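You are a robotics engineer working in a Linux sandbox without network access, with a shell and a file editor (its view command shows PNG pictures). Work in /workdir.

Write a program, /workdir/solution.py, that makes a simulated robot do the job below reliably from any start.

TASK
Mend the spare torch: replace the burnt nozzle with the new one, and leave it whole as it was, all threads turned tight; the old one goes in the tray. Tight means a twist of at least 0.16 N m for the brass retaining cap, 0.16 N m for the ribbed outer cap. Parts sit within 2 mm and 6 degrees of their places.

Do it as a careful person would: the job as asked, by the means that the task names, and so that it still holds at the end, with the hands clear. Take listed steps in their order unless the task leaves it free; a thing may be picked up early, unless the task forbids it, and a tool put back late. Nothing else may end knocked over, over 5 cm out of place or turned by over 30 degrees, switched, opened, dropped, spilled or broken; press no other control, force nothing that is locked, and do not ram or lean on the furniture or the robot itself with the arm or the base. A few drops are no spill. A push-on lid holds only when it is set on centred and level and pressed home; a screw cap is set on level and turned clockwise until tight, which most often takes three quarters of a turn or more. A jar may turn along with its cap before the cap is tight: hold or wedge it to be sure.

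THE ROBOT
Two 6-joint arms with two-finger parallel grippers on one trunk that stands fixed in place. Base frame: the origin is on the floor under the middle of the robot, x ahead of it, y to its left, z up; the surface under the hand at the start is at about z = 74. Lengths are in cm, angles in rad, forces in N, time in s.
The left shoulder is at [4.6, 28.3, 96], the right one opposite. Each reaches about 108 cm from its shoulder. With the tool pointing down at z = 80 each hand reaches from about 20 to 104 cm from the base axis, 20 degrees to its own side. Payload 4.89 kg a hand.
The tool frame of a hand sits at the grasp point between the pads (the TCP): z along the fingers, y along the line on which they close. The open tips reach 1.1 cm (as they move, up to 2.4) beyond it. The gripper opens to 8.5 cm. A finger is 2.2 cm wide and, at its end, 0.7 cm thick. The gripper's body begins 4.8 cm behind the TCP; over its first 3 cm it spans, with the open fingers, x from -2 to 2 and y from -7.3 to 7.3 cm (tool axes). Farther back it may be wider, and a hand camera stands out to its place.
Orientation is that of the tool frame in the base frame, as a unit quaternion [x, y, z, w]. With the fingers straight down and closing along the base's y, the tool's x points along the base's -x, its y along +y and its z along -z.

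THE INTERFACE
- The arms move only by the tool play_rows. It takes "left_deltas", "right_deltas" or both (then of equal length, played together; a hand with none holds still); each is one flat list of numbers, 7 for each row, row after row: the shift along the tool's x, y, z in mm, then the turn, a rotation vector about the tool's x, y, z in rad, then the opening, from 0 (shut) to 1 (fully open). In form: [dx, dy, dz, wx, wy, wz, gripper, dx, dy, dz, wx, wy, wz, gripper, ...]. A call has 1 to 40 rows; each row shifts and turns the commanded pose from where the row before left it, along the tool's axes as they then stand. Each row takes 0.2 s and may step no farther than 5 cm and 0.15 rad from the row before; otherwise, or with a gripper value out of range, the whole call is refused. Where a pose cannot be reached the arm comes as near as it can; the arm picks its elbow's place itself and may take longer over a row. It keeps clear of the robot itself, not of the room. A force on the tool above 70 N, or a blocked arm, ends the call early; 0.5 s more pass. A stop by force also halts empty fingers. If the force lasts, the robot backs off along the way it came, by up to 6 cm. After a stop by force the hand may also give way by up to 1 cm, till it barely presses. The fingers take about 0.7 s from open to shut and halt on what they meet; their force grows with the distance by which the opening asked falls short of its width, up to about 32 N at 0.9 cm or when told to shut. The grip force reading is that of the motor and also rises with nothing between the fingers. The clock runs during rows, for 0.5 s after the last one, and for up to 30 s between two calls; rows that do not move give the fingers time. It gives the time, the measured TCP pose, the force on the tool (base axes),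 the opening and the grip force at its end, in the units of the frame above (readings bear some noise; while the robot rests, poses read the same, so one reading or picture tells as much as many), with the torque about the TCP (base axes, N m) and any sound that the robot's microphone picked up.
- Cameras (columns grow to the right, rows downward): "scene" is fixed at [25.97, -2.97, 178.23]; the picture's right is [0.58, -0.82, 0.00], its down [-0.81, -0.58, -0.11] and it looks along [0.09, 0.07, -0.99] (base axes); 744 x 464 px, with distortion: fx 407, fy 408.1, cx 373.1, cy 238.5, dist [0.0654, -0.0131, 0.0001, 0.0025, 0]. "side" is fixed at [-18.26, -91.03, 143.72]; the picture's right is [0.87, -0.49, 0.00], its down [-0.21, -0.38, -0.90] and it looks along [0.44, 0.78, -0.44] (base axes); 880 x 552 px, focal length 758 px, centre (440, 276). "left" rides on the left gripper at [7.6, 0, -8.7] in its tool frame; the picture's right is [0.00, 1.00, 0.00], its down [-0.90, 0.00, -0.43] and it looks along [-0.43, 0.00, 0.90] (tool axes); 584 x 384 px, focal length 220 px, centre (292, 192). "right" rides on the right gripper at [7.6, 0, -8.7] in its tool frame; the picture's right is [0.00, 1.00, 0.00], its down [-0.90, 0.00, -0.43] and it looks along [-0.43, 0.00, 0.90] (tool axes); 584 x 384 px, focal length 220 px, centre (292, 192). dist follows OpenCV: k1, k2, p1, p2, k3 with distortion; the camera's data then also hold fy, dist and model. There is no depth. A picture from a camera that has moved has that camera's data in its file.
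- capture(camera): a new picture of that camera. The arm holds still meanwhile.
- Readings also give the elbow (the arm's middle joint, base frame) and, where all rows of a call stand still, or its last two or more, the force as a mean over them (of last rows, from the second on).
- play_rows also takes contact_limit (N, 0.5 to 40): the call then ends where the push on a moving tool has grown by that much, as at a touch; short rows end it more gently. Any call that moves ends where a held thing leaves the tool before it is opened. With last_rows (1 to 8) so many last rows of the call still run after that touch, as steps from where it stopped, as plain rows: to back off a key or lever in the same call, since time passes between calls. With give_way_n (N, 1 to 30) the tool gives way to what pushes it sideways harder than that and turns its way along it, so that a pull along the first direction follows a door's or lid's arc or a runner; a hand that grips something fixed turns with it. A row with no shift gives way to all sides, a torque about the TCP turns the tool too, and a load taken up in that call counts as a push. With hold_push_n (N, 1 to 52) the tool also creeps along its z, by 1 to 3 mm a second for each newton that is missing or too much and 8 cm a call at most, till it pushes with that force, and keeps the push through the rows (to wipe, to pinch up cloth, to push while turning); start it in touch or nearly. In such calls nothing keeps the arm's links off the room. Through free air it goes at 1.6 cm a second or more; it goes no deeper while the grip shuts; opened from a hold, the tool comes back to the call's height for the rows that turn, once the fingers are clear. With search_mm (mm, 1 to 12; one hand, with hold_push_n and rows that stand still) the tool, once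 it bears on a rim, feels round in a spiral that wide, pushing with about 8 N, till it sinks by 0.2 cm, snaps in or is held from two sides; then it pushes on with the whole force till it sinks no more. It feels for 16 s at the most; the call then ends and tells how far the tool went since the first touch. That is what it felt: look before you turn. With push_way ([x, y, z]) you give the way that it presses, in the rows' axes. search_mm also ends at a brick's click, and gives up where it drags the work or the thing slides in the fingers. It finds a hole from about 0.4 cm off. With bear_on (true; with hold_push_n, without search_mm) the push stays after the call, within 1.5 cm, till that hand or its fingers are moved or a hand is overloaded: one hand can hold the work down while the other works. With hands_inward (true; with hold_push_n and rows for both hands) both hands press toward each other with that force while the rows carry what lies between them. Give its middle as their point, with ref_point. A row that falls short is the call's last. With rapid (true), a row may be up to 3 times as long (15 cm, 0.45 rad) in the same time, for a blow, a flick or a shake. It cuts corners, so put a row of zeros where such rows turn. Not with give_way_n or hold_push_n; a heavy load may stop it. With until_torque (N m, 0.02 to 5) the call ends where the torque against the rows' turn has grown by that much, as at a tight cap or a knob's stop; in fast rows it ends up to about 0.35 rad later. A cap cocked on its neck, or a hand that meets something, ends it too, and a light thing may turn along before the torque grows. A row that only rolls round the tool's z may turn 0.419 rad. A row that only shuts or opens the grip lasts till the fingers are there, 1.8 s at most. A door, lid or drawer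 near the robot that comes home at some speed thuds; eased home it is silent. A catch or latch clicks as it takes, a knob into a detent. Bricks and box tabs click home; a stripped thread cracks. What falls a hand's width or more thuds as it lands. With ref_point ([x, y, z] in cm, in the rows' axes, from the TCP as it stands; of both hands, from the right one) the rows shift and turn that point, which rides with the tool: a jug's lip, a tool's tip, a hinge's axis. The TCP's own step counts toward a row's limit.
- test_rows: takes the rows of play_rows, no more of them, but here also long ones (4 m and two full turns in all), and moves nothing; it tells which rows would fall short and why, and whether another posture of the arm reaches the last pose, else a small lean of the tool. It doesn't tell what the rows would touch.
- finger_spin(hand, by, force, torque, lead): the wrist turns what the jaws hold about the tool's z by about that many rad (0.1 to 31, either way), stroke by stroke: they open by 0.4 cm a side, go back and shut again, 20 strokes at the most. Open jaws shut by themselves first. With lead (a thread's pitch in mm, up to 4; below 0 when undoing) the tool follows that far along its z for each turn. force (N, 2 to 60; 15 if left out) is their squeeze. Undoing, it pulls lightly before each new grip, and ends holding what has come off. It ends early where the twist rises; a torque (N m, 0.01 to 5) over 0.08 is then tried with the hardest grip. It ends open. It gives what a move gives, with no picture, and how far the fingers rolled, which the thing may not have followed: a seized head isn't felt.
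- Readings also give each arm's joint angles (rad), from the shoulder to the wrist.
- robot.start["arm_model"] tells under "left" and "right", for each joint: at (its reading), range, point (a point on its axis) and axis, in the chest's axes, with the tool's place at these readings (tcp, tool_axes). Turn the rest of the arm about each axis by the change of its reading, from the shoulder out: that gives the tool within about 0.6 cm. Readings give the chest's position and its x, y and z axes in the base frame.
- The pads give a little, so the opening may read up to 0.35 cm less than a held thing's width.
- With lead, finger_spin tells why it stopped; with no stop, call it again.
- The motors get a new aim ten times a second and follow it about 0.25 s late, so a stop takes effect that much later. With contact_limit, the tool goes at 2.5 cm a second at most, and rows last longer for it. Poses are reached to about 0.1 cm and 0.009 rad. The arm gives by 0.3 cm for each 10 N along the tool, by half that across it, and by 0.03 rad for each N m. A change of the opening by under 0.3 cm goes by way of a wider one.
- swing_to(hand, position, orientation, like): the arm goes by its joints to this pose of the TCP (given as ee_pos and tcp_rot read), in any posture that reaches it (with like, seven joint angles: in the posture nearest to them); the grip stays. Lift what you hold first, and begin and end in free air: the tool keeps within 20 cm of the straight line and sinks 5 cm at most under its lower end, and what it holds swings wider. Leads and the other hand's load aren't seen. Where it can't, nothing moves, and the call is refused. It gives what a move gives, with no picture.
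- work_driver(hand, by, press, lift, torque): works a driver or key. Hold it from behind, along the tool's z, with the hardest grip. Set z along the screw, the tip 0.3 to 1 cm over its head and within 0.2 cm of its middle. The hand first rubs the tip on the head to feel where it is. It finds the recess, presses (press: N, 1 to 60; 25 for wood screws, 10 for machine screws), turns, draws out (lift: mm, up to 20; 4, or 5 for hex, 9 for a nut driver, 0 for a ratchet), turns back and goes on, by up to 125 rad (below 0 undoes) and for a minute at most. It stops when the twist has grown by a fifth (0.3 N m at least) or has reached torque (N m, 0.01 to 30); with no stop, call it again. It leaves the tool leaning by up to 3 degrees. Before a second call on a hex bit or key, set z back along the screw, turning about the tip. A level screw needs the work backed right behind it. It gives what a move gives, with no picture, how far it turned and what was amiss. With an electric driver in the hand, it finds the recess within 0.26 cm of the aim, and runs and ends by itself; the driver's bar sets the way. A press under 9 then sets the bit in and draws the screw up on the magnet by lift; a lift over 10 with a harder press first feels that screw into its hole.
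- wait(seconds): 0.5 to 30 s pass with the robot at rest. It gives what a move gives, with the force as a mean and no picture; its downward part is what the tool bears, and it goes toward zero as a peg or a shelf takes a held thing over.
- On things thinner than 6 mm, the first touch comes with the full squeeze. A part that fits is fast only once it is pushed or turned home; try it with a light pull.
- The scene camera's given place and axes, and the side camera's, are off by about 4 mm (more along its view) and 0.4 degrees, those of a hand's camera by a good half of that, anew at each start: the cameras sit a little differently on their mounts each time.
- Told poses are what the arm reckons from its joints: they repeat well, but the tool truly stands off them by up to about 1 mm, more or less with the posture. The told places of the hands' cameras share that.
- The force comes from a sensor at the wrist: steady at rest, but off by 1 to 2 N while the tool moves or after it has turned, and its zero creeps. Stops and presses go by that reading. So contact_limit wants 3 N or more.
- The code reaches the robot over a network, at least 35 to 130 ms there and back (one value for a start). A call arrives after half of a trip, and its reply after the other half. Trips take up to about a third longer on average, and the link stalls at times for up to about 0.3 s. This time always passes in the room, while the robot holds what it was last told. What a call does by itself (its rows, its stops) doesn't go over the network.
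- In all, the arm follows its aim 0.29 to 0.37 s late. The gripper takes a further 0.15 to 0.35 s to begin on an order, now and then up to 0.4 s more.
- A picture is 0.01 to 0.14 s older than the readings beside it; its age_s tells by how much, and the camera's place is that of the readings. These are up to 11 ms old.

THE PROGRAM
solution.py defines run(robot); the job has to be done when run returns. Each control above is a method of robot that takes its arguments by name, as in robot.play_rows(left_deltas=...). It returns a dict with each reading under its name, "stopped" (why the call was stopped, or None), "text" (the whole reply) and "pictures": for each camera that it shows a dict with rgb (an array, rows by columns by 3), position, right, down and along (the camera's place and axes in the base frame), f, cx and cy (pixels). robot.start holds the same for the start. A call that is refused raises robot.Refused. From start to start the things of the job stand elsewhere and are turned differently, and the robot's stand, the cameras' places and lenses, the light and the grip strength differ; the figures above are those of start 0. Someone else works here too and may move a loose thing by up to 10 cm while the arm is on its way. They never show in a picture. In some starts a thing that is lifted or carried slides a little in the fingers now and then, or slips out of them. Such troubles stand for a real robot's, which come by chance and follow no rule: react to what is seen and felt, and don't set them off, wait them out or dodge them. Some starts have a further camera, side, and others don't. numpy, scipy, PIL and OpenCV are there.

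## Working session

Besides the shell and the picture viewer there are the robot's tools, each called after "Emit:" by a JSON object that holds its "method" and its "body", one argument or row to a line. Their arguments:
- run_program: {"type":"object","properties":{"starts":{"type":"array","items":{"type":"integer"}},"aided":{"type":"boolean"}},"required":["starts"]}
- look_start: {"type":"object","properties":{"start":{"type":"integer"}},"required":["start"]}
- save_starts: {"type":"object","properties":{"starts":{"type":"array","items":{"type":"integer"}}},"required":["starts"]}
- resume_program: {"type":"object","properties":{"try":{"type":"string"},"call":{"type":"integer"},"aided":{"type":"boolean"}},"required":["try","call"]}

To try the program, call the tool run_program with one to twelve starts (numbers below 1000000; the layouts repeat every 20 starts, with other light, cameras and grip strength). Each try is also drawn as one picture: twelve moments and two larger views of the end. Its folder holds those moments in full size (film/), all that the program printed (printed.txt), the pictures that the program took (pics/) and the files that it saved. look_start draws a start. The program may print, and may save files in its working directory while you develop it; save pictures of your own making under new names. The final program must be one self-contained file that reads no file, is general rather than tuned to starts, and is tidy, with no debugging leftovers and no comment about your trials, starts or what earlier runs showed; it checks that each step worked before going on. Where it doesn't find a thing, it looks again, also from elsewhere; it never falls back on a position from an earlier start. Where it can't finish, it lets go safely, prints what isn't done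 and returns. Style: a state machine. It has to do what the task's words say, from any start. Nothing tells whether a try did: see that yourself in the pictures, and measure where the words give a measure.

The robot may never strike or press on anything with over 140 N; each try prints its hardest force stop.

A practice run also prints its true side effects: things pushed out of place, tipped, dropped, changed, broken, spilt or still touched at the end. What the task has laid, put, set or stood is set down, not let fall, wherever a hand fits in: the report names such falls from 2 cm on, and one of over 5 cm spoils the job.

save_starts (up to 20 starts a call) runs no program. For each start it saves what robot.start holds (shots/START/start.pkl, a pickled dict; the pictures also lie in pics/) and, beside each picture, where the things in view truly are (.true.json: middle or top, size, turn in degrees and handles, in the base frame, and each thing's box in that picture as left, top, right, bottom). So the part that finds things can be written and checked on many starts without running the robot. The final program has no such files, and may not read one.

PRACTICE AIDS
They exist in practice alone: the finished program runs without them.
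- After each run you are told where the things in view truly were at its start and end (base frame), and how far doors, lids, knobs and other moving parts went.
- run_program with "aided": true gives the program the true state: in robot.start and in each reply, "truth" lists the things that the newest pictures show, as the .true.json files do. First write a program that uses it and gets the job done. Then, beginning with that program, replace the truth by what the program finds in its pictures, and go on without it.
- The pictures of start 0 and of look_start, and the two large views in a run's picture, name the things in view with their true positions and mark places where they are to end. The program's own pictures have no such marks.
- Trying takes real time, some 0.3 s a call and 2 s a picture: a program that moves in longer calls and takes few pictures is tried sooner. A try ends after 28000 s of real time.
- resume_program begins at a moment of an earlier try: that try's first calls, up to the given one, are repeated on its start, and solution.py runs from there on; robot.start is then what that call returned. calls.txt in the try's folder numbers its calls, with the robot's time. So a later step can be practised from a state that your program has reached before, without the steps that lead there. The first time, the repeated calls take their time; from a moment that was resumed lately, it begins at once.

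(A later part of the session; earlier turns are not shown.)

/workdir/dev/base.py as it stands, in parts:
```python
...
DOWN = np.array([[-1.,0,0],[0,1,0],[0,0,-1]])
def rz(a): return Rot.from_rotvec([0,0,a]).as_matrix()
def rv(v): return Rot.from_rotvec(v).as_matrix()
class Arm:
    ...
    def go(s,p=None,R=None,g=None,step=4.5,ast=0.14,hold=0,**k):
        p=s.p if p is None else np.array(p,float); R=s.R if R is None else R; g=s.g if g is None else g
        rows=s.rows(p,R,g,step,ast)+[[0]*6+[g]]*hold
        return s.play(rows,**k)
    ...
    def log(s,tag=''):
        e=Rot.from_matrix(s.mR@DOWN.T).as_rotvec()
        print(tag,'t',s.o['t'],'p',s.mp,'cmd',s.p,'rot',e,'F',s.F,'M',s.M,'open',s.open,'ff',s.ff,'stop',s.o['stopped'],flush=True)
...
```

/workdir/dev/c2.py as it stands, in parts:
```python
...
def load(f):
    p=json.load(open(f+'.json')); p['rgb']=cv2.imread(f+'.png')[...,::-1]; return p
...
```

View /workdir/pics/m1.png

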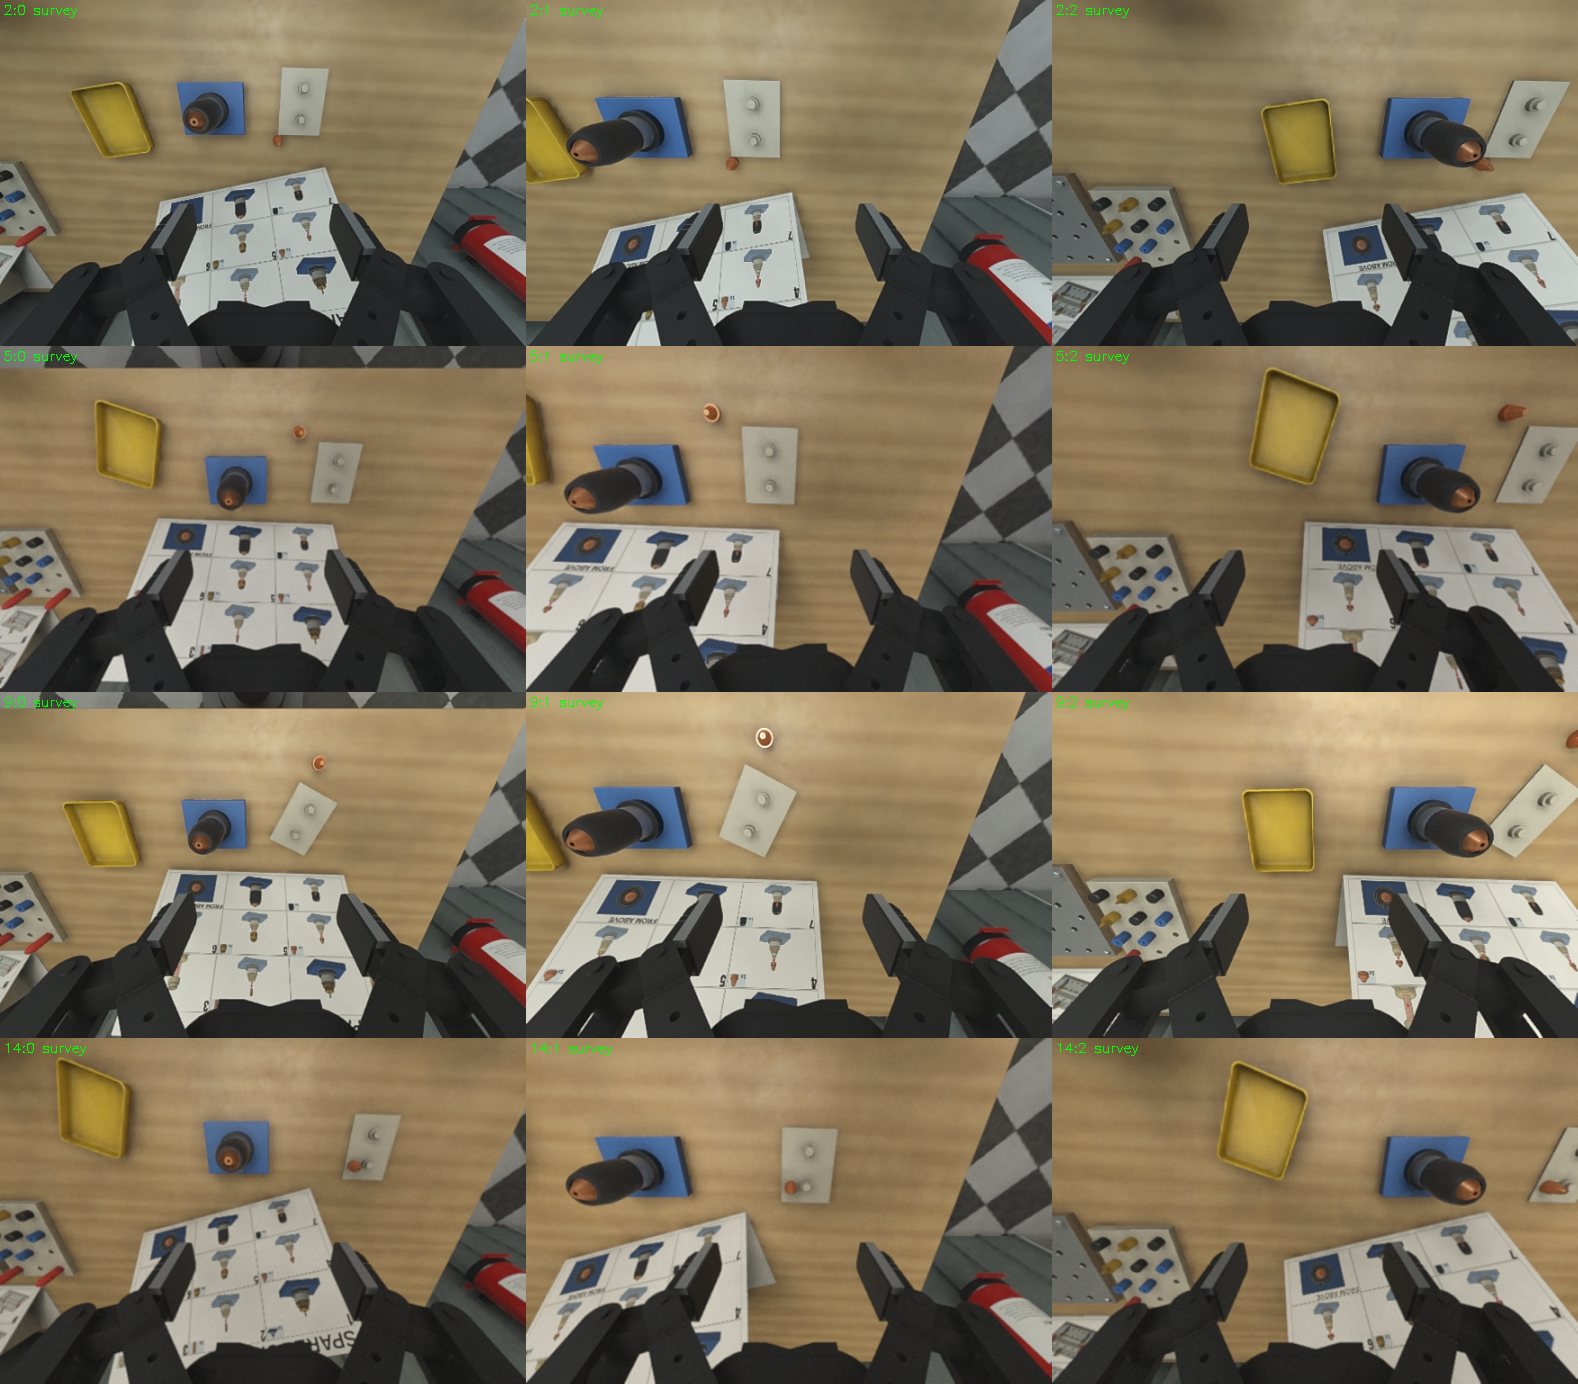

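```bash
cd /workdir && python - <<'E'
import json,glob,pickle
for s in range(20):
    T={}
    for f in glob.glob(f'shots/{s}/pics/*.true.json'):
        d=json.load(open(f))
        L=d if isinstance(d,list) else [v for v in d.values() if isinstance(v,list)][0]
        for t in L: T[t['name']]=t
    st=pickle.load(open(f'shots/{s}/start.pkl','rb'))
    def g(n):
        t=T.get(n)
        if not t: return '-'
        c=t.get('centre',t.get('top'))
        return f"({c[0]:.0f},{c[1]:.0f},y{t.get('yaw')}"+(f",t{t['tilt']}" if t.get('tilt') else '')+")"
    print(s,'T',g('ribbed outer cap'),'N',g('new nozzle'),'B',g('nozzle peg board'),'Tr',g('tip tray'),'Lf',g('torch leaflet'),'L',st['left_ee_pos'],'R',st['right_ee_pos'],st['chest position'],st['chest axes'][0])
E
cat runs/011_start5/printed.txt | cut -c1-220
```

```text
0 T (38,0,y-90.0) N (38,31,y-99.0) B (37,21,y-98.0) Tr (38,-21,y-106.0) Lf (66,6,y-78.0) L [50.74, 23.76, 116.62] R [54.19, -14.2, 116.2] [-0.01, 0.01, 96.02] [1.0, 0.0, 0.0]
1 T (43,0,y-90.0) N (42,13,y-146.0,t110) B (43,23,y-67.0) Tr (46,-26,y-109.0) Lf (68,-7,y-92.0) L [62.51, 27.51, 112.65] R [54.39, -27.03, 113.6] [-0.01, 0.01, 96.0] [1.0, 0.0, 0.0]
2 T (38,-5,y-90.0) N (45,8,y-55.0) B (37,13,y-91.0) Tr (40,-25,y-82.0) Lf (65,1,y-77.0) L [53.67, 16.25, 111.83] R [49.51, -35.31, 107.57] [0.01, -0.01, 96.01] [1.0, 0.0004, 0.0]
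3 T (38,5,y-90.0) N (40,22,y-62.0,t110) B (42,30,y-105.0) Tr (36,-18,y-85.0) Lf (64,-1,y-85.0) L [50.83, 34.28, 116.49] R [54.52, -13.06, 109.95] [0.01, 0.02, 96.01] [1.0, 0.0, 0.0]
4 T (48,-10,y-90.0) N (41,11,y148.0,t71) B (42,11,y-86.0) Tr (42,-29,y-65.0) Lf (72,-11,y-74.0) L [60.19, 15.39, 109.43] R [52.07, -39.03, 113.26] [0.0, -0.0, 96.0] [1.0, 0.0004, 0.0]
5 T (43,0,y-90.0) N (34,13,y-145.0) B (42,21,y-92.0) Tr (36,-21,y-108.0) Lf (63,1,y-93.0) L [64.12, 25.59, 109.76] R [67.87, -29.63, 107.13] [0.0, -0.01, 96.01] [1.0, 0.0004, 0.0]
6 T (38,-5,y-90.0) N (28,19,y-114.0,t110) B (37,14,y-104.0) Tr (38,-31,y-94.0) Lf (64,-8,y-80.0) L [46.68, 8.55, 114.22] R [52.43, -38.4, 109.63] [-0.0, 0.02, 96.0] [1.0, 0.0004, 0.0]
7 T (38,0,y-90.0) N (36,32,y-147.0) B - Tr (43,-21,y-78.0) Lf (66,-9,y-84.0) L [64.03, 35.89, 106.69] R [52.46, -19.79, 109.37] [-0.04, -0.0, 95.99] [1.0, 0.0, 0.0]
8 T (43,0,y-90.0) N (46,30,y94.0) B (45,16,y-120.0) Tr (39,-26,y-114.0) Lf (68,-2,y-91.0) L [59.8, 33.13, 110.27] R [53.89, -15.21, 108.08] [0.0, 0.0, 95.99] [1.0, 0.0, 0.0]
9 T (43,-5,y-90.0) N (32,15,y-33.0) B (43,13,y-117.0) Tr (45,-29,y-89.0) Lf (64,3,y-92.0) L [59.57, 20.68, 107.99] R [54.91, -35.76, 115.4] [-0.01, 0.01, 95.99] [1.0, 0.0, 0.0]
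10 T (48,-5,y-90.0) N (48,5,y155.0) B (44,14,y-103.0) Tr (44,-30,y-74.0) Lf (71,-4,y-83.0) L [53.93, 15.32, 110.58] R [59.21, -38.1, 110.84] [0.0, -0.0, 95.99] [1.0, 0.0004, 0.0]
11 T (48,0,y-90.0) N (43,30,y-126.0) B (43,19,y-93.0) Tr (45,-24,y-98.0) Lf (76,2,y-75.0) L [51.17, 22.85, 107.78] R [51.93, -21.14, 114.16] [0.02, 0.0, 96.02] [1.0, 0.0, 0.0]
12 T (43,10,y-90.0) N (52,18,y-54.0) B (46,33,y-112.0) Tr (42,-14,y-63.0) Lf (72,6,y-84.0) L [55.85, 35.64, 114.43] R [52.17, -20.61, 111.0] [-0.0, 0.01, 95.99] [1.0, 0.0, 0.0]
13 T (38,0,y-90.0) N (28,20,y91.0) B (39,22,y-114.0) Tr (38,-21,y-97.0) Lf (64,-9,y-78.0) L [55.04, 23.65, 109.06] R [58.33, -26.7, 115.65] [-0.01, 0.01, 96.0] [1.0, 0.0, 0.0]
14 T (38,0,y-90.0) N (42,24,y-158.0) B (38,27,y-92.0) Tr (32,-26,y-111.0) Lf (62,-2,y-74.0) L [52.68, 19.15, 111.02] R [52.74, -18.92, 107.93] [0.01, 0.02, 95.99] [1.0, 0.0, 0.0]
15 T (43,5,y-90.0) N (53,12,y-54.0) B (42,22,y-107.0) Tr (37,-16,y-55.0) Lf (67,12,y-87.0) L [55.47, 26.02, 105.75] R [58.79, -23.16, 115.57] [0.01, -0.01, 96.0] [1.0, 0.0, 0.0]
16 T (43,-5,y-90.0) N (29,18,y-30.0,t110) B (41,22,y-97.0) Tr (39,-20,y-86.0) Lf (69,-10,y-72.0) L [52.62, 19.45, 109.93] R [52.96, -28.92, 111.75] [0.01, 0.01, 96.0] [1.0, 0.0, 0.0]
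17 T (43,0,y-90.0) N (47,30,y-41.0) B (37,15,y-80.0) Tr (38,-27,y-120.0) Lf (62,6,y-88.0) L [55.72, 21.55, 112.83] R [51.57, -21.91, 114.22] [-0.01, -0.01, 96.0] [1.0, 0.0, 0.0]
18 T (43,5,y-90.0) N (41,20,y60.0) B (41,29,y-94.0) Tr (45,-9,y-95.0) Lf (64,3,y-91.0) L [55.36, 29.27, 110.96] R [54.97, -11.02, 110.25] [-0.0, -0.0, 96.0] [1.0, 0.0004, 0.0]
19 T (38,-10,y-90.0) N (42,19,y70.0) B (35,5,y-105.0) Tr (35,-29,y-61.0) Lf (58,-18,y-91.0) L [53.47, 16.75, 111.15] R [60.06, -30.82, 110.68] [-0.01, 0.02, 96.01] [1.0, 0.0004, 0.0]
spots [array([32., -7.]), array([31.,  6.]), array([44., 33.])]
free ribbed 70.8 [42.99  0.03 84.67] inhand [-0.01  -0.029  0.37 ] tilt 0 op 5.08 
up ribbed 72.1 [42.99  0.03 85.69] inhand [-0.01  -0.029  0.39 ] tilt 0 op 5.08 
lift ribbed 73.5 [42.96  0.01 92.54] inhand [-0.04  -0.009  0.34 ] tilt 0 op 5.08 
over ribbed 75.1 [32.01 -7.04 92.52] inhand [0.01  0.041 0.42 ] tilt 0 op 5.08 
above ribbed 76.9 [32.01 -6.99 78.19] inhand [ 0.01  -0.009  0.39 ] tilt 0 op 5.08 
down(exp 77.60) ribbed 78.8 [32.   -6.99 77.58] inhand [-0.    -0.009  0.38 ] tilt 0 op 5.08 stopped in row 6 (left hand): the force on the tool changed by as much as was asked; the c
   -> [32.0, -7.0, 77.2] 0
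grip torch  88.3 [42.96 -0.01 88.23] inhand [-0.037  0.005  1.33 ] tilt 0 op 3.29 
lift torch  89.6 [42.98 -0.01 92.01] inhand [-0.017  0.005  1.31 ] tilt 0 op 3.29 
over torch  91.2 [30.98  5.98 92.03] inhand [-0.017  0.015  1.33 ] tilt 0 op 3.29 
above torch  93.0 [30.98  6.   77.07] inhand [-0.017 -0.005  1.37 ] tilt 0 op 3.29 
down(exp 76.50) torch  94.9 [30.98  6.01 76.49] inhand [-0.017 -0.015  1.29 ] tilt 0 op 3.29 stopped in row 7 (left hand): the force on the tool changed by as much as was asked; the c
   -> [31.0, 6.0, 75.1] 0
free brass  143.5 [43.02  0.02 84.99] inhand [-0.082 -0.018  0.39 ] tilt 0 op 3.88 
up brass  144.8 [43.02  0.03 86.08] inhand [ 0.018 -0.027  0.48 ] tilt 1 op 3.88 
lift brass  146.2 [43.05  0.06 92.07] inhand [-0.052  0.043  0.47 ] tilt 1 op 3.88 
over brass  148.8 [43.87 33.01 91.97] inhand [-0.032 -0.008  0.47 ] tilt 0 op 3.88 
above brass  150.7 [43.89 33.02 77.29] inhand [-0.012 -0.017  0.49 ] tilt 1 op 3.88 
down(exp 76.70) brass  152.5 [44.   33.03 76.72] inhand [-0.001 -0.028  0.42 ] tilt 0 op 3.88 stopped in row 6 (left hand): the force on the tool changed by as much as was asked; the c
   -> [44.0, 33.0, 76.2] 0
grip burnt  162.4 [43.09 -0.12 86.67] inhand [0.088 0.013 0.87 ] tilt 0 op 2.42 
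lift burnt  163.9 [43.09 -0.11 90.87] inhand [0.088 0.003 0.87 ] tilt 0 op 2.42 
over burnt  166.9 [ 36.37 -21.17  90.9 ] inhand [0.068 0.063 0.901] tilt 0 op 2.42 
above burnt  168.6 [ 36.36 -21.11  77.43] inhand [0.058 0.003 0.93 ] tilt 0 op 2.42 
down(exp 77.00) burnt  170.5 [ 36.27 -21.06  76.88] inhand [0.068 0.055 0.88 ] tilt 0 op 2.42 stopped in row 7 (left hand): the force on the tool changed by as much as was asked; the c
   -> [36.2, -21.0, 76.0] 0
grip new no 188.8 [33.37 12.61 76.46] inhand [-0.133 -0.007  0.86 ] tilt 0 op 2.42 
lift new no 190.5 [33.33 12.68 90.88] inhand [-0.074  0.022  0.88 ] tilt 0 op 2.42 
over new no 192.3 [42.93  0.07 90.95] inhand [-0.072  0.033  0.85 ] tilt 0 op 2.42 
above new no 193.5 [42.92  0.06 89.74] inhand [-0.082  0.043  0.84 ] tilt 0 op 2.42 
down(exp 86.80) new no 197.9 [42.91  0.07 86.66] inhand [-0.093  0.033  0.86 ] tilt 0 op 2.42 stopped in row 19 (left hand): the force on the tool changed by as much as was asked; the 
   -> [43.0, 0.1, 85.8] 0
grip brass  214.8 [43.98 32.99 76.73] inhand [-0.019  0.01   0.43 ] tilt 0 op 3.88 
lift brass  216.4 [43.84 32.96 92.01] inhand [0.042 0.04  0.51 ] tilt 0 op 3.88 
over brass  219.0 [42.98 -0.01 92.01] inhand [-0.018  0.01   0.51 ] tilt 0 op 3.88 
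above brass  220.3 [43.01 -0.02 90.44] inhand [0.012 0.02  0.44 ] tilt 0 op 3.88 
down(exp 84.95) brass  226.7 [42.99  0.   85.04] inhand [-0.009  0.     0.44 ] tilt 0 op 3.88 stopped in row 29 (left hand): the force on the tool changed by as much as was asked; the 
stroke 3.3 [42.99  0.02 84.97] [-0.7  3.9 -0.4] 0.02 False
stroke 8.7 [43.01  0.01 84.85] [-1.   7.2  1.3] -0.03 False
stroke 14.09 [43.04 -0.01 84.72] [ 3.1  7.  -1.4] -0.03 False
stroke 18.92 [43.12  0.08 84.58] [ 5.1  9.7 -0.5] -0.06 True
fine 263.1 [43.11  0.1  84.59] cz 84.58 q7 -2.01 F [ 5.9 10.9 -1.3] Mz 0.01 op 3.95   [] | brass retaining cap [43.0, 0.0, 84.1] y-21.0 t0 [81.9, 86.4]
fine 264.1 [43.11  0.09 84.59] cz 84.58 q7 -2.07 F [ 6.6  7.4 -1.2] Mz 0.06 op 3.95   [] | brass retaining cap [43.0, 0.0, 84.1] y-24.0 t0 [81.9, 86.4]
open 265.4 [43.02  0.09 84.6 ] cz 84.58 q7 -2.08 F [ 3.3  7.7 -1.4] Mz -0.05 op 5.0   [] | brass retaining cap [43.0, 0.0, 84.1] y-24.0 t0 [81.9, 86.4]
grip torch  282.2 [30.09  3.71 77.32] inhand [-2.519 -0.036  2.145] tilt 0 op 0.0 
t: 282.2
left_ee_pos: [30.09, 3.71, 77.32]
left_tcp_rot: [-0.086, 0.996, -0.002, 0.005]
left_ft_force: [-2.6, 5.3, 24.5]
left_mean force: [-1.85, 4.55, 19.76]
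left_moment: [-0.31, 0.1, 0.02]
left_opening: 0.0
left_finger_force: 26.8
left_joint angles: [0.71, 0.347, 0.0, 2.3, 2.656, 1.574, 0.883]
left_elbow: [16.51, 32.01, 136.01]
right_ee_pos: [34.93, -62.01, 117.99]
right_tcp_rot: [-0.001, 1.0, 0
LOST {'name': 'torch shield', 'centre': [32.6, 4.1, 75.1], 'size': [3.3, 3.3, 2.3], 'yaw': -90.0, 'tilt': 0, 'foot_top_z': [74.0, 76.3]}
                                                                                                                                                                                                                            
```

```bash
cd /workdir && head -c 1500 runs/011_start2/printed.txt; echo; echo ======; grep -n "" runs/011_start9/printed.txt | tail -22 | cut -c1-260; tail -8 runs/011_start2/calls.txt | cut -c1-400; nproc
```

```text
spots [array([ 31., -16.]), array([28.,  4.]), array([ 50., -16.])]
free ribbed 73.5 [37.98 -4.99 84.69] inhand [-0.02 -0.01  0.39] tilt 0 op 5.21 
up ribbed 74.9 [38.03 -5.03 85.7 ] inhand [ 0.029 -0.07   0.4  ] tilt 0 op 5.21 
lift ribbed 76.3 [38.02 -5.04 92.57] inhand [0.02 0.34 8.07] tilt 5 op 4.77 
over ribbed 77.4 [36.62 -7.36 92.53] inhand [-1.375  2.363  8.23 ] tilt 0 op 0.0 stopped in row 3 (left hand): the held thing left the tool; the commanded pose is now the 
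t: 77.4
left_ee_pos: [36.62, -7.36, 92.53]
left_tcp_rot: [0.001, 1.0, 0.0, 0.0]
left_ft_force: [0.3, -0.5, 1.2]
left_moment: [0.07, 0.03, 0.0]
left_opening: 0.0
left_finger_force: 23.7
left_joint angles: [0.782, 0.304, 0.0, 1.799, 2.101, 1.569, 0.78]
left_elbow: [14.49, 32.58, 136.6]
right_ee_pos: [34.9, -62.07, 118.01]
right_tcp_rot: [0.0, 1.0, -0.001, 0.0]
right_ft_force: [-0.2, -1.2, 0.0]
right
LOST {'name': 'ribbed outer cap', 'centre': [38.0, -5.0, 84.3], 'size': [5.2, 5.2, 6.4], 'yaw': -36.0, 'tilt': 0, 'foot_top_z': [81.1, 87.6]}
                                                                                                                                                                                                                                                                                                                                                                                                                                                                                               
======
28:grip new no 171.4 [31.67 15.22 76.44] inhand [ 0.17  -0.016  0.84 ] tilt 0 op 2.39 
29:lift new no 172.9 [31.72 15.24 90.95] inhand [ 0.12  -0.035  0.95 ] tilt 0 op 2.39 
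30:over new no 175.0 [43.1  -5.02 90.9 ] inhand [0.2   0.025 0.9  ] tilt 0 op 2.39 
31:above new no 176.1 [43.09 -5.01 89.74] inhand [0.188 0.015 0.94 ] tilt 0 op 2.39 
32:down(exp 86.80) new no 180.4 [43.1  -5.01 86.67] inhand [0.1   0.015 0.87 ] tilt 0 op 2.39 stopped in row 19 (left hand): the force on the tool changed by as much as was asked; the 
33:   -> [43.0, -5.0, 85.8] 0
34:grip brass  195.7 [ 30.88 -10.9   76.76] inhand [-0.021 -0.001  0.56 ] tilt 0 op 3.96 
35:lift brass  197.6 [ 30.91 -11.    92.04] inhand [-0.018 -0.663 15.838] tilt 0 op 0.0 stopped in row 4 (left hand): the held thing left the tool; the commanded pose is now the 
36:t: 197.6
37:left_ee_pos: [30.91, -11.0, 92.04]
38:left_tcp_rot: [0.001, 1.0, 0.002, -0.004]
39:left_ft_force: [0.0, 0.2, -0.2]
40:left_moment: [-0.01, 0.01, -0.01]
41:left_opening: 0.0
42:left_finger_force: 28.9
43:left_joint angles: [0.899, 0.323, 0.0, 1.784, 2.098, 1.567, 0.897]
44:left_elbow: [13.8, 30.97, 136.3]
45:right_ee_pos: [34.94, -61.99, 118.02]
46:right_tcp_rot: [0.0, 1.0, 0.0, 0.0]
47:right_ft_force: [-0.1, -0.2, -0.
48:LOST {'name': 'brass retaining cap', 'centre': [30.8, -11.6, 76.2], 'size': [4.0, 4.0, 4.5], 'yaw': -40.0, 'tilt': 0, 'foot_top_z': [74.0, 78.5]}
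49:                                                                                                                                                                                                                                                                 
53 83.8 s capture
54 83.9 s capture
55 85.9 s play_rows
56 86.0 s capture
57 87.9 s play_rows
58 88.0 s capture
59 89.6 s play_rows
60 89.8 s capture
2
```

```bash
cd /workdir && python - <<'E'
import pickle,numpy as np
from scipy.spatial.transform import Rotation as R
for s in range(0,20,3):
    st=pickle.load(open(f'shots/{s}/start.pkl','rb')); p=st['pictures']['left']; M=R.from_quat(st['left_tcp_rot']).as_matrix()
    print(s,p['f'],p['cx'],p['cy'],p['rgb'].shape,(M.T@(p['position']-st['left_ee_pos'])).round(2),(M.T@p['along']).round(3),'dist' in p)
E
cat > dev/e5.py <<'E'
def run(robot):
    import time
    L=Arm(robot,'left'); Rr=Arm(robot,'right')
    Rr.go([50,-45,135],DOWN); Rr.log('right')
    L.go([38,15,94],DOWN,hold=1)
    def test(p,R):
        w=Rot.from_matrix(L.mR.T@R).as_rotvec(); top=np.array([p[0],p[1],94.])
        rows=list(L.mR.T@(top-L.mp)*10)+list(w)+[0.4]+list(R.T@(np.array(p)-top)*10)+[0,0,0,0.4]
        return robot.test_rows(left_deltas=[float(x) for x in rows])
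    for p,R in [([35,15,77],DOWN),([31.6,-26,77],DOWN),([31.6,-26,77],rz(-1)@DOWN),([28,19,77],rv([0,-1.1,0])@rz(2.5)@DOWN),([28,19,77],rv([0,-.6,0])@DOWN),([15,19,77],DOWN)]:
        t=time.time(); o=test(p,R); print(p,time.time()-t,o)
    print('vertical, roll 0')
    for x in (18,21,24,27,30):
        s=''
        for y in range(-40,50,8):
            q1=-np.arctan2(y-42,x-6)-np.arcsin(min(1,13.3/np.hypot(y-42,x-6)))
            o=test([x,y,76.6],rz(-q1)@DOWN); s+=' %3d'%len(o['text'])
        print(x,s)
E
cat dev/base.py dev/e5.py > solution.py
```

```text
0 219.7 292.0 192.0 (384, 584, 3) [ 7.59 -0.08 -8.74] [-0.431  0.     0.902] False
3 219.7 292.0 192.0 (384, 584, 3) [ 7.46 -0.09 -8.8 ] [-0.43   0.001  0.903] False
6 219.7 292.0 192.0 (384, 584, 3) [ 7.68  0.05 -8.79] [-0.431 -0.001  0.903] False
9 219.7 292.0 192.0 (384, 584, 3) [ 7.62 -0.1  -8.75] [-0.432 -0.001  0.902] False
12 219.7 292.0 192.0 (384, 584, 3) [ 7.51 -0.07 -8.78] [-0.43  -0.001  0.903] False
15 219.7 292.0 192.0 (384, 584, 3) [ 7.46  0.07 -8.76] [-0.43   0.     0.903] False
18 219.7 292.0 192.0 (384, 584, 3) [ 7.46 -0.08 -8.8 ] [-0.43  -0.001  0.903] False
```

Emit:
{"method": "run_program", "body": {
  "starts": [6],
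  "aided": true
}}

```text
start 6: the program ran to its end; ended at 9 s after 68 calls; force stops 0; side effects: none; picture: runs/012_start6/film.png
truly, at the start (base frame, cm): new nozzle middle [27.9, 18.9, 75.0], turned -114.0 degrees; torch shield middle [38.0, -5.0, 86.9], turned -90.0 degrees; ribbed outer cap middle [38.0, -5.0, 83.9], turned -90.0 degrees; tip tray top [37.8, -31.1, 74.4], turned -94.0 degrees; black rest button middle [52.4, -53.8, 76.3], turned -90.0 degrees; blue heel post middle [57.8, -53.8, 76.7], turned -90.0 degrees; red guide post middle [68.6, -53.8, 78.3], turned -90.0 degrees; tray middle [37.8, -31.1, 75.4], turned -94.0 degrees; brass locating pin middle [52.4, -59.2, 77.0], turned -90.0 degrees; black rest button middle [57.8, -59.2, 76.3], turned -90.0 degrees; torch leaflet middle [63.6, -8.4, 87.3], turned -80.0 degrees; blue heel post middle [63.2, -59.2, 76.7], turned -90.0 degrees; spare torch head middle [38.0, -5.0, 79.6], turned -90.0 degrees; post rack middle [60.5, -59.2, 74.9], turned -90.0 degrees; nozzle peg board middle [37.2, 14.3, 75.0], turned -104.0 degrees; black rest button middle [52.4, -64.6, 76.3], turned -90.0 degrees
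truly, at the end (base frame, cm): new nozzle middle [27.9, 18.9, 75.0], turned -114.0 degrees; torch shield middle [38.0, -5.0, 86.9], turned -90.0 degrees; ribbed outer cap middle [38.0, -5.0, 83.9], turned -90.0 degrees; tip tray top [37.8, -31.1, 74.4], turned -94.0 degrees; nozzle peg board middle [37.2, 14.3, 75.0], turned -104.0 degrees; spare torch head middle [38.0, -5.0, 79.6], turned -90.0 degrees; torch leaflet middle [63.6, -8.4, 87.3], turned -80.0 degrees
': [27.9, 18.9, 75.0], 'size': [2.4, 2.4, 3.2], 'yaw': -114.0, 'tilt': 110, 'foot_top_z': [73.0, 76.9]}, {'name': 'torch shield', 'centre': [38.0, -5.0, 86.9], 'size': [3.3, 3.3, 2.3], 'yaw': -90.0, 'tilt': 0, 'foot_top_z': [85.7, 88.0]}, {'name': 'ribbed outer cap', 'centre': [38.0, -5.0, 83.9], 'size': [5.2, 5.2, 6.4], 'yaw': -90.0, 'tilt': 0, 'foot_top_z': [80.6, 87.1]}, {'name': 'tip tray', 'top': [37.8, -31.1, 74.4], 'size': [10.4, 13.4], 'yaw': -94.0}, {'name': 'nozzle peg board', 'centre': [37.2, 14.3, 75.0], 'size': [9.0, 13.0, 2.1], 'yaw': -104.0, 'tilt': 0, 'foot_top_z': [74.0, 76.1]}, {'name': 'spare torch head', 'centre': [38.0, -5.0, 79.6], 'size': [12.4, 10.0, 11.2], 'yaw': -90.0, 'tilt': 0, 'foot_top_z': [74.0, 85.2]}, {'name': 'torch leaflet', 'centre': [63.6, -8.4, 87.3], 'size': [42.0, 19.3, 26.5], 'yaw': -80.0, 'tilt': 0, 'foot_top_z': [74.0, 100.5]}], 'pictures': {}}
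[15, 19, 77] 0.35477399826049805 {'stopped': None, 'text': "left hand would fall short: row 2 (row 2: the arm would meet the robot's body; short by 5.7 cm and 0.0 rad; no clear posture reaches the last pose from here)", 'left hand would fall short': "row 2 (row 2: the arm would meet the robot's body; short by 5.7 cm and 0.0 rad; no clear posture reaches the last pose from here)", 'truth': [{'name': 'new nozzle', 'centre': [27.9, 18.9, 75.0], 'size': [2.4, 2.4, 3.2], 'yaw': -114.0, 'tilt': 110, 'foot_top_z': [73.0, 76.9]}, {'name': 'torch shield', 'centre': [38.0, -5.0, 86.9], 'size': [3.3, 3.3, 2.3], 'yaw': -90.0, 'tilt': 0, 'foot_top_z': [85.7, 88.0]}, {'name': 'ribbed outer cap', 'centre': [38.0, -5.0, 83.9], 'size': [5.2, 5.2, 6.4], 'yaw': -90.0, 'tilt': 0, 'foot_top_z': [80.6, 87.1]}, {'name': 'tip tray', 'top': [37.8, -31.1, 74.4], 'size': [10.4, 13.4], 'yaw': -94.0}, {'name': 'nozzle peg board', 'centre': [37.2, 14.3, 75.0], 'size': [9.0, 13.0, 2.1], 'yaw': -104.0, 'tilt': 0, 'foot_top_z': [74.0, 76.1]}, {'name': 'spare torch head', 'centre': [38.0, -5.0, 79.6], 'size': [12.4, 10.0, 11.2], 'yaw': -90.0, 'tilt': 0, 'foot_top_z': [74.0, 85.2]}, {'name': 'torch leaflet', 'centre': [63.6, -8.4, 87.3], 'size': [42.0, 19.3, 26.5], 'yaw': -80.0, 'tilt': 0, 'foot_top_z': [74.0, 100.5]}], 'pictures': {}}
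vertical, roll 0
18  160 160 159 157 157 157 157 157 158 162 162 163
21  160 160 158 157 157 235 235  21 234 239 162 162
24  232 237 158  21  21  21  21  21 235 235 239 240
27  232  21  21  21  21  21  21  21  21 236 236 237
30   21  21  21  21  21  21  21  21  21 236 236 236
```

```bash
cd /workdir && sed "s/'truth'.*//" runs/012_start6/printed.txt | cut -c1-700
```

```text
right t 1.9 p [ 50.01 -45.01 135.03] cmd [ 50. -45. 135.] rot [-0.002 -0.006  0.002] F [-0.4  0.2  0.6] M [-0.05 -0.03 -0.02] open 8.52 ff 0.1 stop None
[35, 15, 77] 0.20029640197753906 {'stopped': None, 'text': 'every row is in reach', 'every row is in reach': '', 
[31.6, -26, 77] 0.2220456600189209 {'stopped': None, 'text': 'every row is in reach', 'every row is in reach': '', 
[31.6, -26, 77] 0.250593900680542 {'stopped': None, 'text': 'every row is in reach', 'every row is in reach': '', 
[28, 19, 77] 0.5563943386077881 {'stopped': None, 'text': "left hand would fall short: row 1, 2 (row 1: the arm would meet the robot's body; short by 5.6 cm and 1.344 rad; no clear posture reaches the last pose from here; it does with the tool turned by [-0.035, 0.524, -0.07] rad about the base axes)", 'left hand would fall short': "row 1, 2 (row 1: the arm would meet the robot's body; short by 5.6 cm and 1.344 rad; no clear posture reaches the last pose from here; it does with the tool turned by [-0.035, 0.524, -0.07] rad about the base axes)", 
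[28, 19, 77] 0.3191795349121094 {'stopped': None, 'text': "left hand would fall short: row 2 (row 2: the arm would meet the robot's body; short by 13.2 cm and 0.0 rad; no clear posture reaches the last pose from here; it does with the tool turned by [-0.157, 0.192, -0.105] rad about the base axes)", 'left hand would fall short': "row 2 (row 2: the arm would meet the robot's body; short by 13.2 cm and 0.0 rad; no clear posture reaches the last pose from here; it does with the tool turned by [-0.157, 0.192, -0.105] rad about the base axes)", 
[15, 19, 77] 0.35477399826049805 {'stopped': None, 'text': "left hand would fall short: row 2 (row 2: the arm would meet the robot's body; short by 5.7 cm and 0.0 rad; no clear posture reaches the last pose from here)", 'left hand would fall short': "row 2 (row 2: the arm would meet the robot's body; short by 5.7 cm and 0.0 rad; no clear posture reaches the last pose from here)", 
vertical, roll 0
18  160 160 159 157 157 157 157 157 158 162 162 163
21  160 160 158 157 157 235 235  21 234 239 162 162
24  232 237 158  21  21  21  21  21 235 235 239 240
27  232  21  21  21  21  21  21  21  21 236 236 237
30   21  21  21  21  21  21  21  21  21 236 236 236
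```

```bash
cd /workdir && cat > dev/e5.py <<'E'
def axes_for(p,back,roll):
    w=np.array(p)+24.2*back; d=w[:2]-[6,42]
    q1=-np.arctan2(d[1],d[0])-np.arcsin(min(1,13.3/np.hypot(*d)))
    n=np.array([np.sin(q1),np.cos(q1),0]); a=np.cross(n,back); a/=np.linalg.norm(a)
    x=-rv(roll*back)@a
    return np.column_stack([x,np.cross(-back,x),-back])
def run(robot):
    L=Arm(robot,'left'); Rr=Arm(robot,'right')
    Rr.go([50,-45,135],DOWN)
    L.go([42,12,94],axes_for([42,12,94],np.array([0,0,1.]),0),hold=1)
    def test(p,R):
        w=Rot.from_matrix(L.mR.T@R).as_rotvec(); top=np.array([p[0],p[1],94.])
        rows=list(L.mR.T@(top-L.mp)*10)+list(w)+[0.4]+list(R.T@(np.array(p)-top)*10)+[0,0,0,0.4]
        return robot.test_rows(left_deltas=[float(x) for x in rows])['text']
    rng=np.random.default_rng(0); out=[]
    for k in range(1300):
        p=[rng.uniform(18,42),rng.uniform(-40,48),rng.choice([76.6,76.6,94,106])]; tilt=0
        if k>=600: p=[rng.uniform(25,55),rng.uniform(-20,42),76.5]; tilt=rng.uniform(0.4,1.15)
        h=rng.uniform(0,2*np.pi); back=np.array([np.sin(tilt)*np.cos(h),np.sin(tilt)*np.sin(h),np.cos(tilt)]); roll=rng.uniform(-2.7,2.7)
        R=axes_for(p,back,roll); out.append((p,R,roll,test(p,R)))
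    pickle.dump(out,open('reach.pkl','wb')); print(' '*3000)
E
cat dev/base.py dev/e5.py > solution.py
```

```text
(no output)
```

Emit:
{"method": "run_program", "body": {
  "starts": [6],
  "aided": true
}}

```text
start 6: the program ran to its end; ended at 100 s after 1302 calls; force stops 0; side effects: none; picture: runs/013_start6/film.png
truly, at the start (base frame, cm): new nozzle middle [27.9, 18.9, 75.0], turned -114.0 degrees; torch shield middle [38.0, -5.0, 86.9], turned -90.0 degrees; ribbed outer cap middle [38.0, -5.0, 83.9], turned -90.0 degrees; tip tray top [37.8, -31.1, 74.4], turned -94.0 degrees; black rest button middle [52.4, -53.8, 76.3], turned -90.0 degrees; blue heel post middle [57.8, -53.8, 76.7], turned -90.0 degrees; red guide post middle [68.6, -53.8, 78.3], turned -90.0 degrees; tray middle [37.8, -31.1, 75.4], turned -94.0 degrees; brass locating pin middle [52.4, -59.2, 77.0], turned -90.0 degrees; black rest button middle [57.8, -59.2, 76.3], turned -90.0 degrees; torch leaflet middle [63.6, -8.4, 87.3], turned -80.0 degrees; blue heel post middle [63.2, -59.2, 76.7], turned -90.0 degrees; spare torch head middle [38.0, -5.0, 79.6], turned -90.0 degrees; post rack middle [60.5, -59.2, 74.9], turned -90.0 degrees; nozzle peg board middle [37.2, 14.3, 75.0], turned -104.0 degrees; black rest button middle [52.4, -64.6, 76.3], turned -90.0 degrees
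truly, at the end (base frame, cm): new nozzle middle [27.9, 18.9, 75.0], turned -114.0 degrees; torch shield middle [38.0, -5.0, 86.9], turned -90.0 degrees; ribbed outer cap middle [38.0, -5.0, 83.9], turned -90.0 degrees; tip tray top [37.8, -31.1, 74.4], turned -94.0 degrees; nozzle peg board middle [37.2, 14.3, 75.0], turned -104.0 degrees; spare torch head middle [38.0, -5.0, 79.6], turned -90.0 degrees; torch leaflet middle [63.6, -8.4, 87.3], turned -80.0 degrees
```

```bash
cd /workdir && python - <<'E'
import pickle,numpy as np,cv2,re,collections
D=pickle.load(open('runs/013_start6/reach.pkl','rb'))
print(collections.Counter(re.sub(r'[-\d.]+','',t.split(';')[0].split('(')[-1]) for *_,t in D))
ims=[]
for sel,name in((lambda k,p:k<600 and p[2]<80,'v76'),(lambda k,p:k<600 and p[2]>80,'v94/106'),(lambda k,p:k>=600,'tilt')):
  for which in('wrist','cam'):
    im=np.full((800,480,3),255,np.uint8)
    def px(q): return int(q[0]*7),int((62-q[1])*7)
    for x in range(0,70,10): cv2.line(im,px((x,70)),px((x,-60)),(200,200,200))
    for y in range(-50,70,10): cv2.line(im,px((0,y)),px((70,y)),(200,200,200) if y else (0,0,0))
    for k,(p,R,roll,t) in enumerate(D):
        if not sel(k,p): continue
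        q=np.array(p)+R@([0,0,-24.2] if which=='wrist' else [8.1,0,-9.8])
        cv2.circle(im,px(q),3,(0,170,0) if t.startswith('every') else (0,0,255) if 'body' in t else (255,0,0),-1)
    cv2.putText(im,name+' '+which,(5,15),0,.5,(0,0,0)); ims.append(im[:,:400 if name!='tilt' else 480])
cv2.imwrite('pics/m1.png',np.hstack(ims[:5]))
E
```

```text
Counter({'every row is in reach': 1059, "row : the arm would meet the robot's body": 160, 'row : the arm would meet the other arm': 48, ' is at the shoulder)': 33})
```

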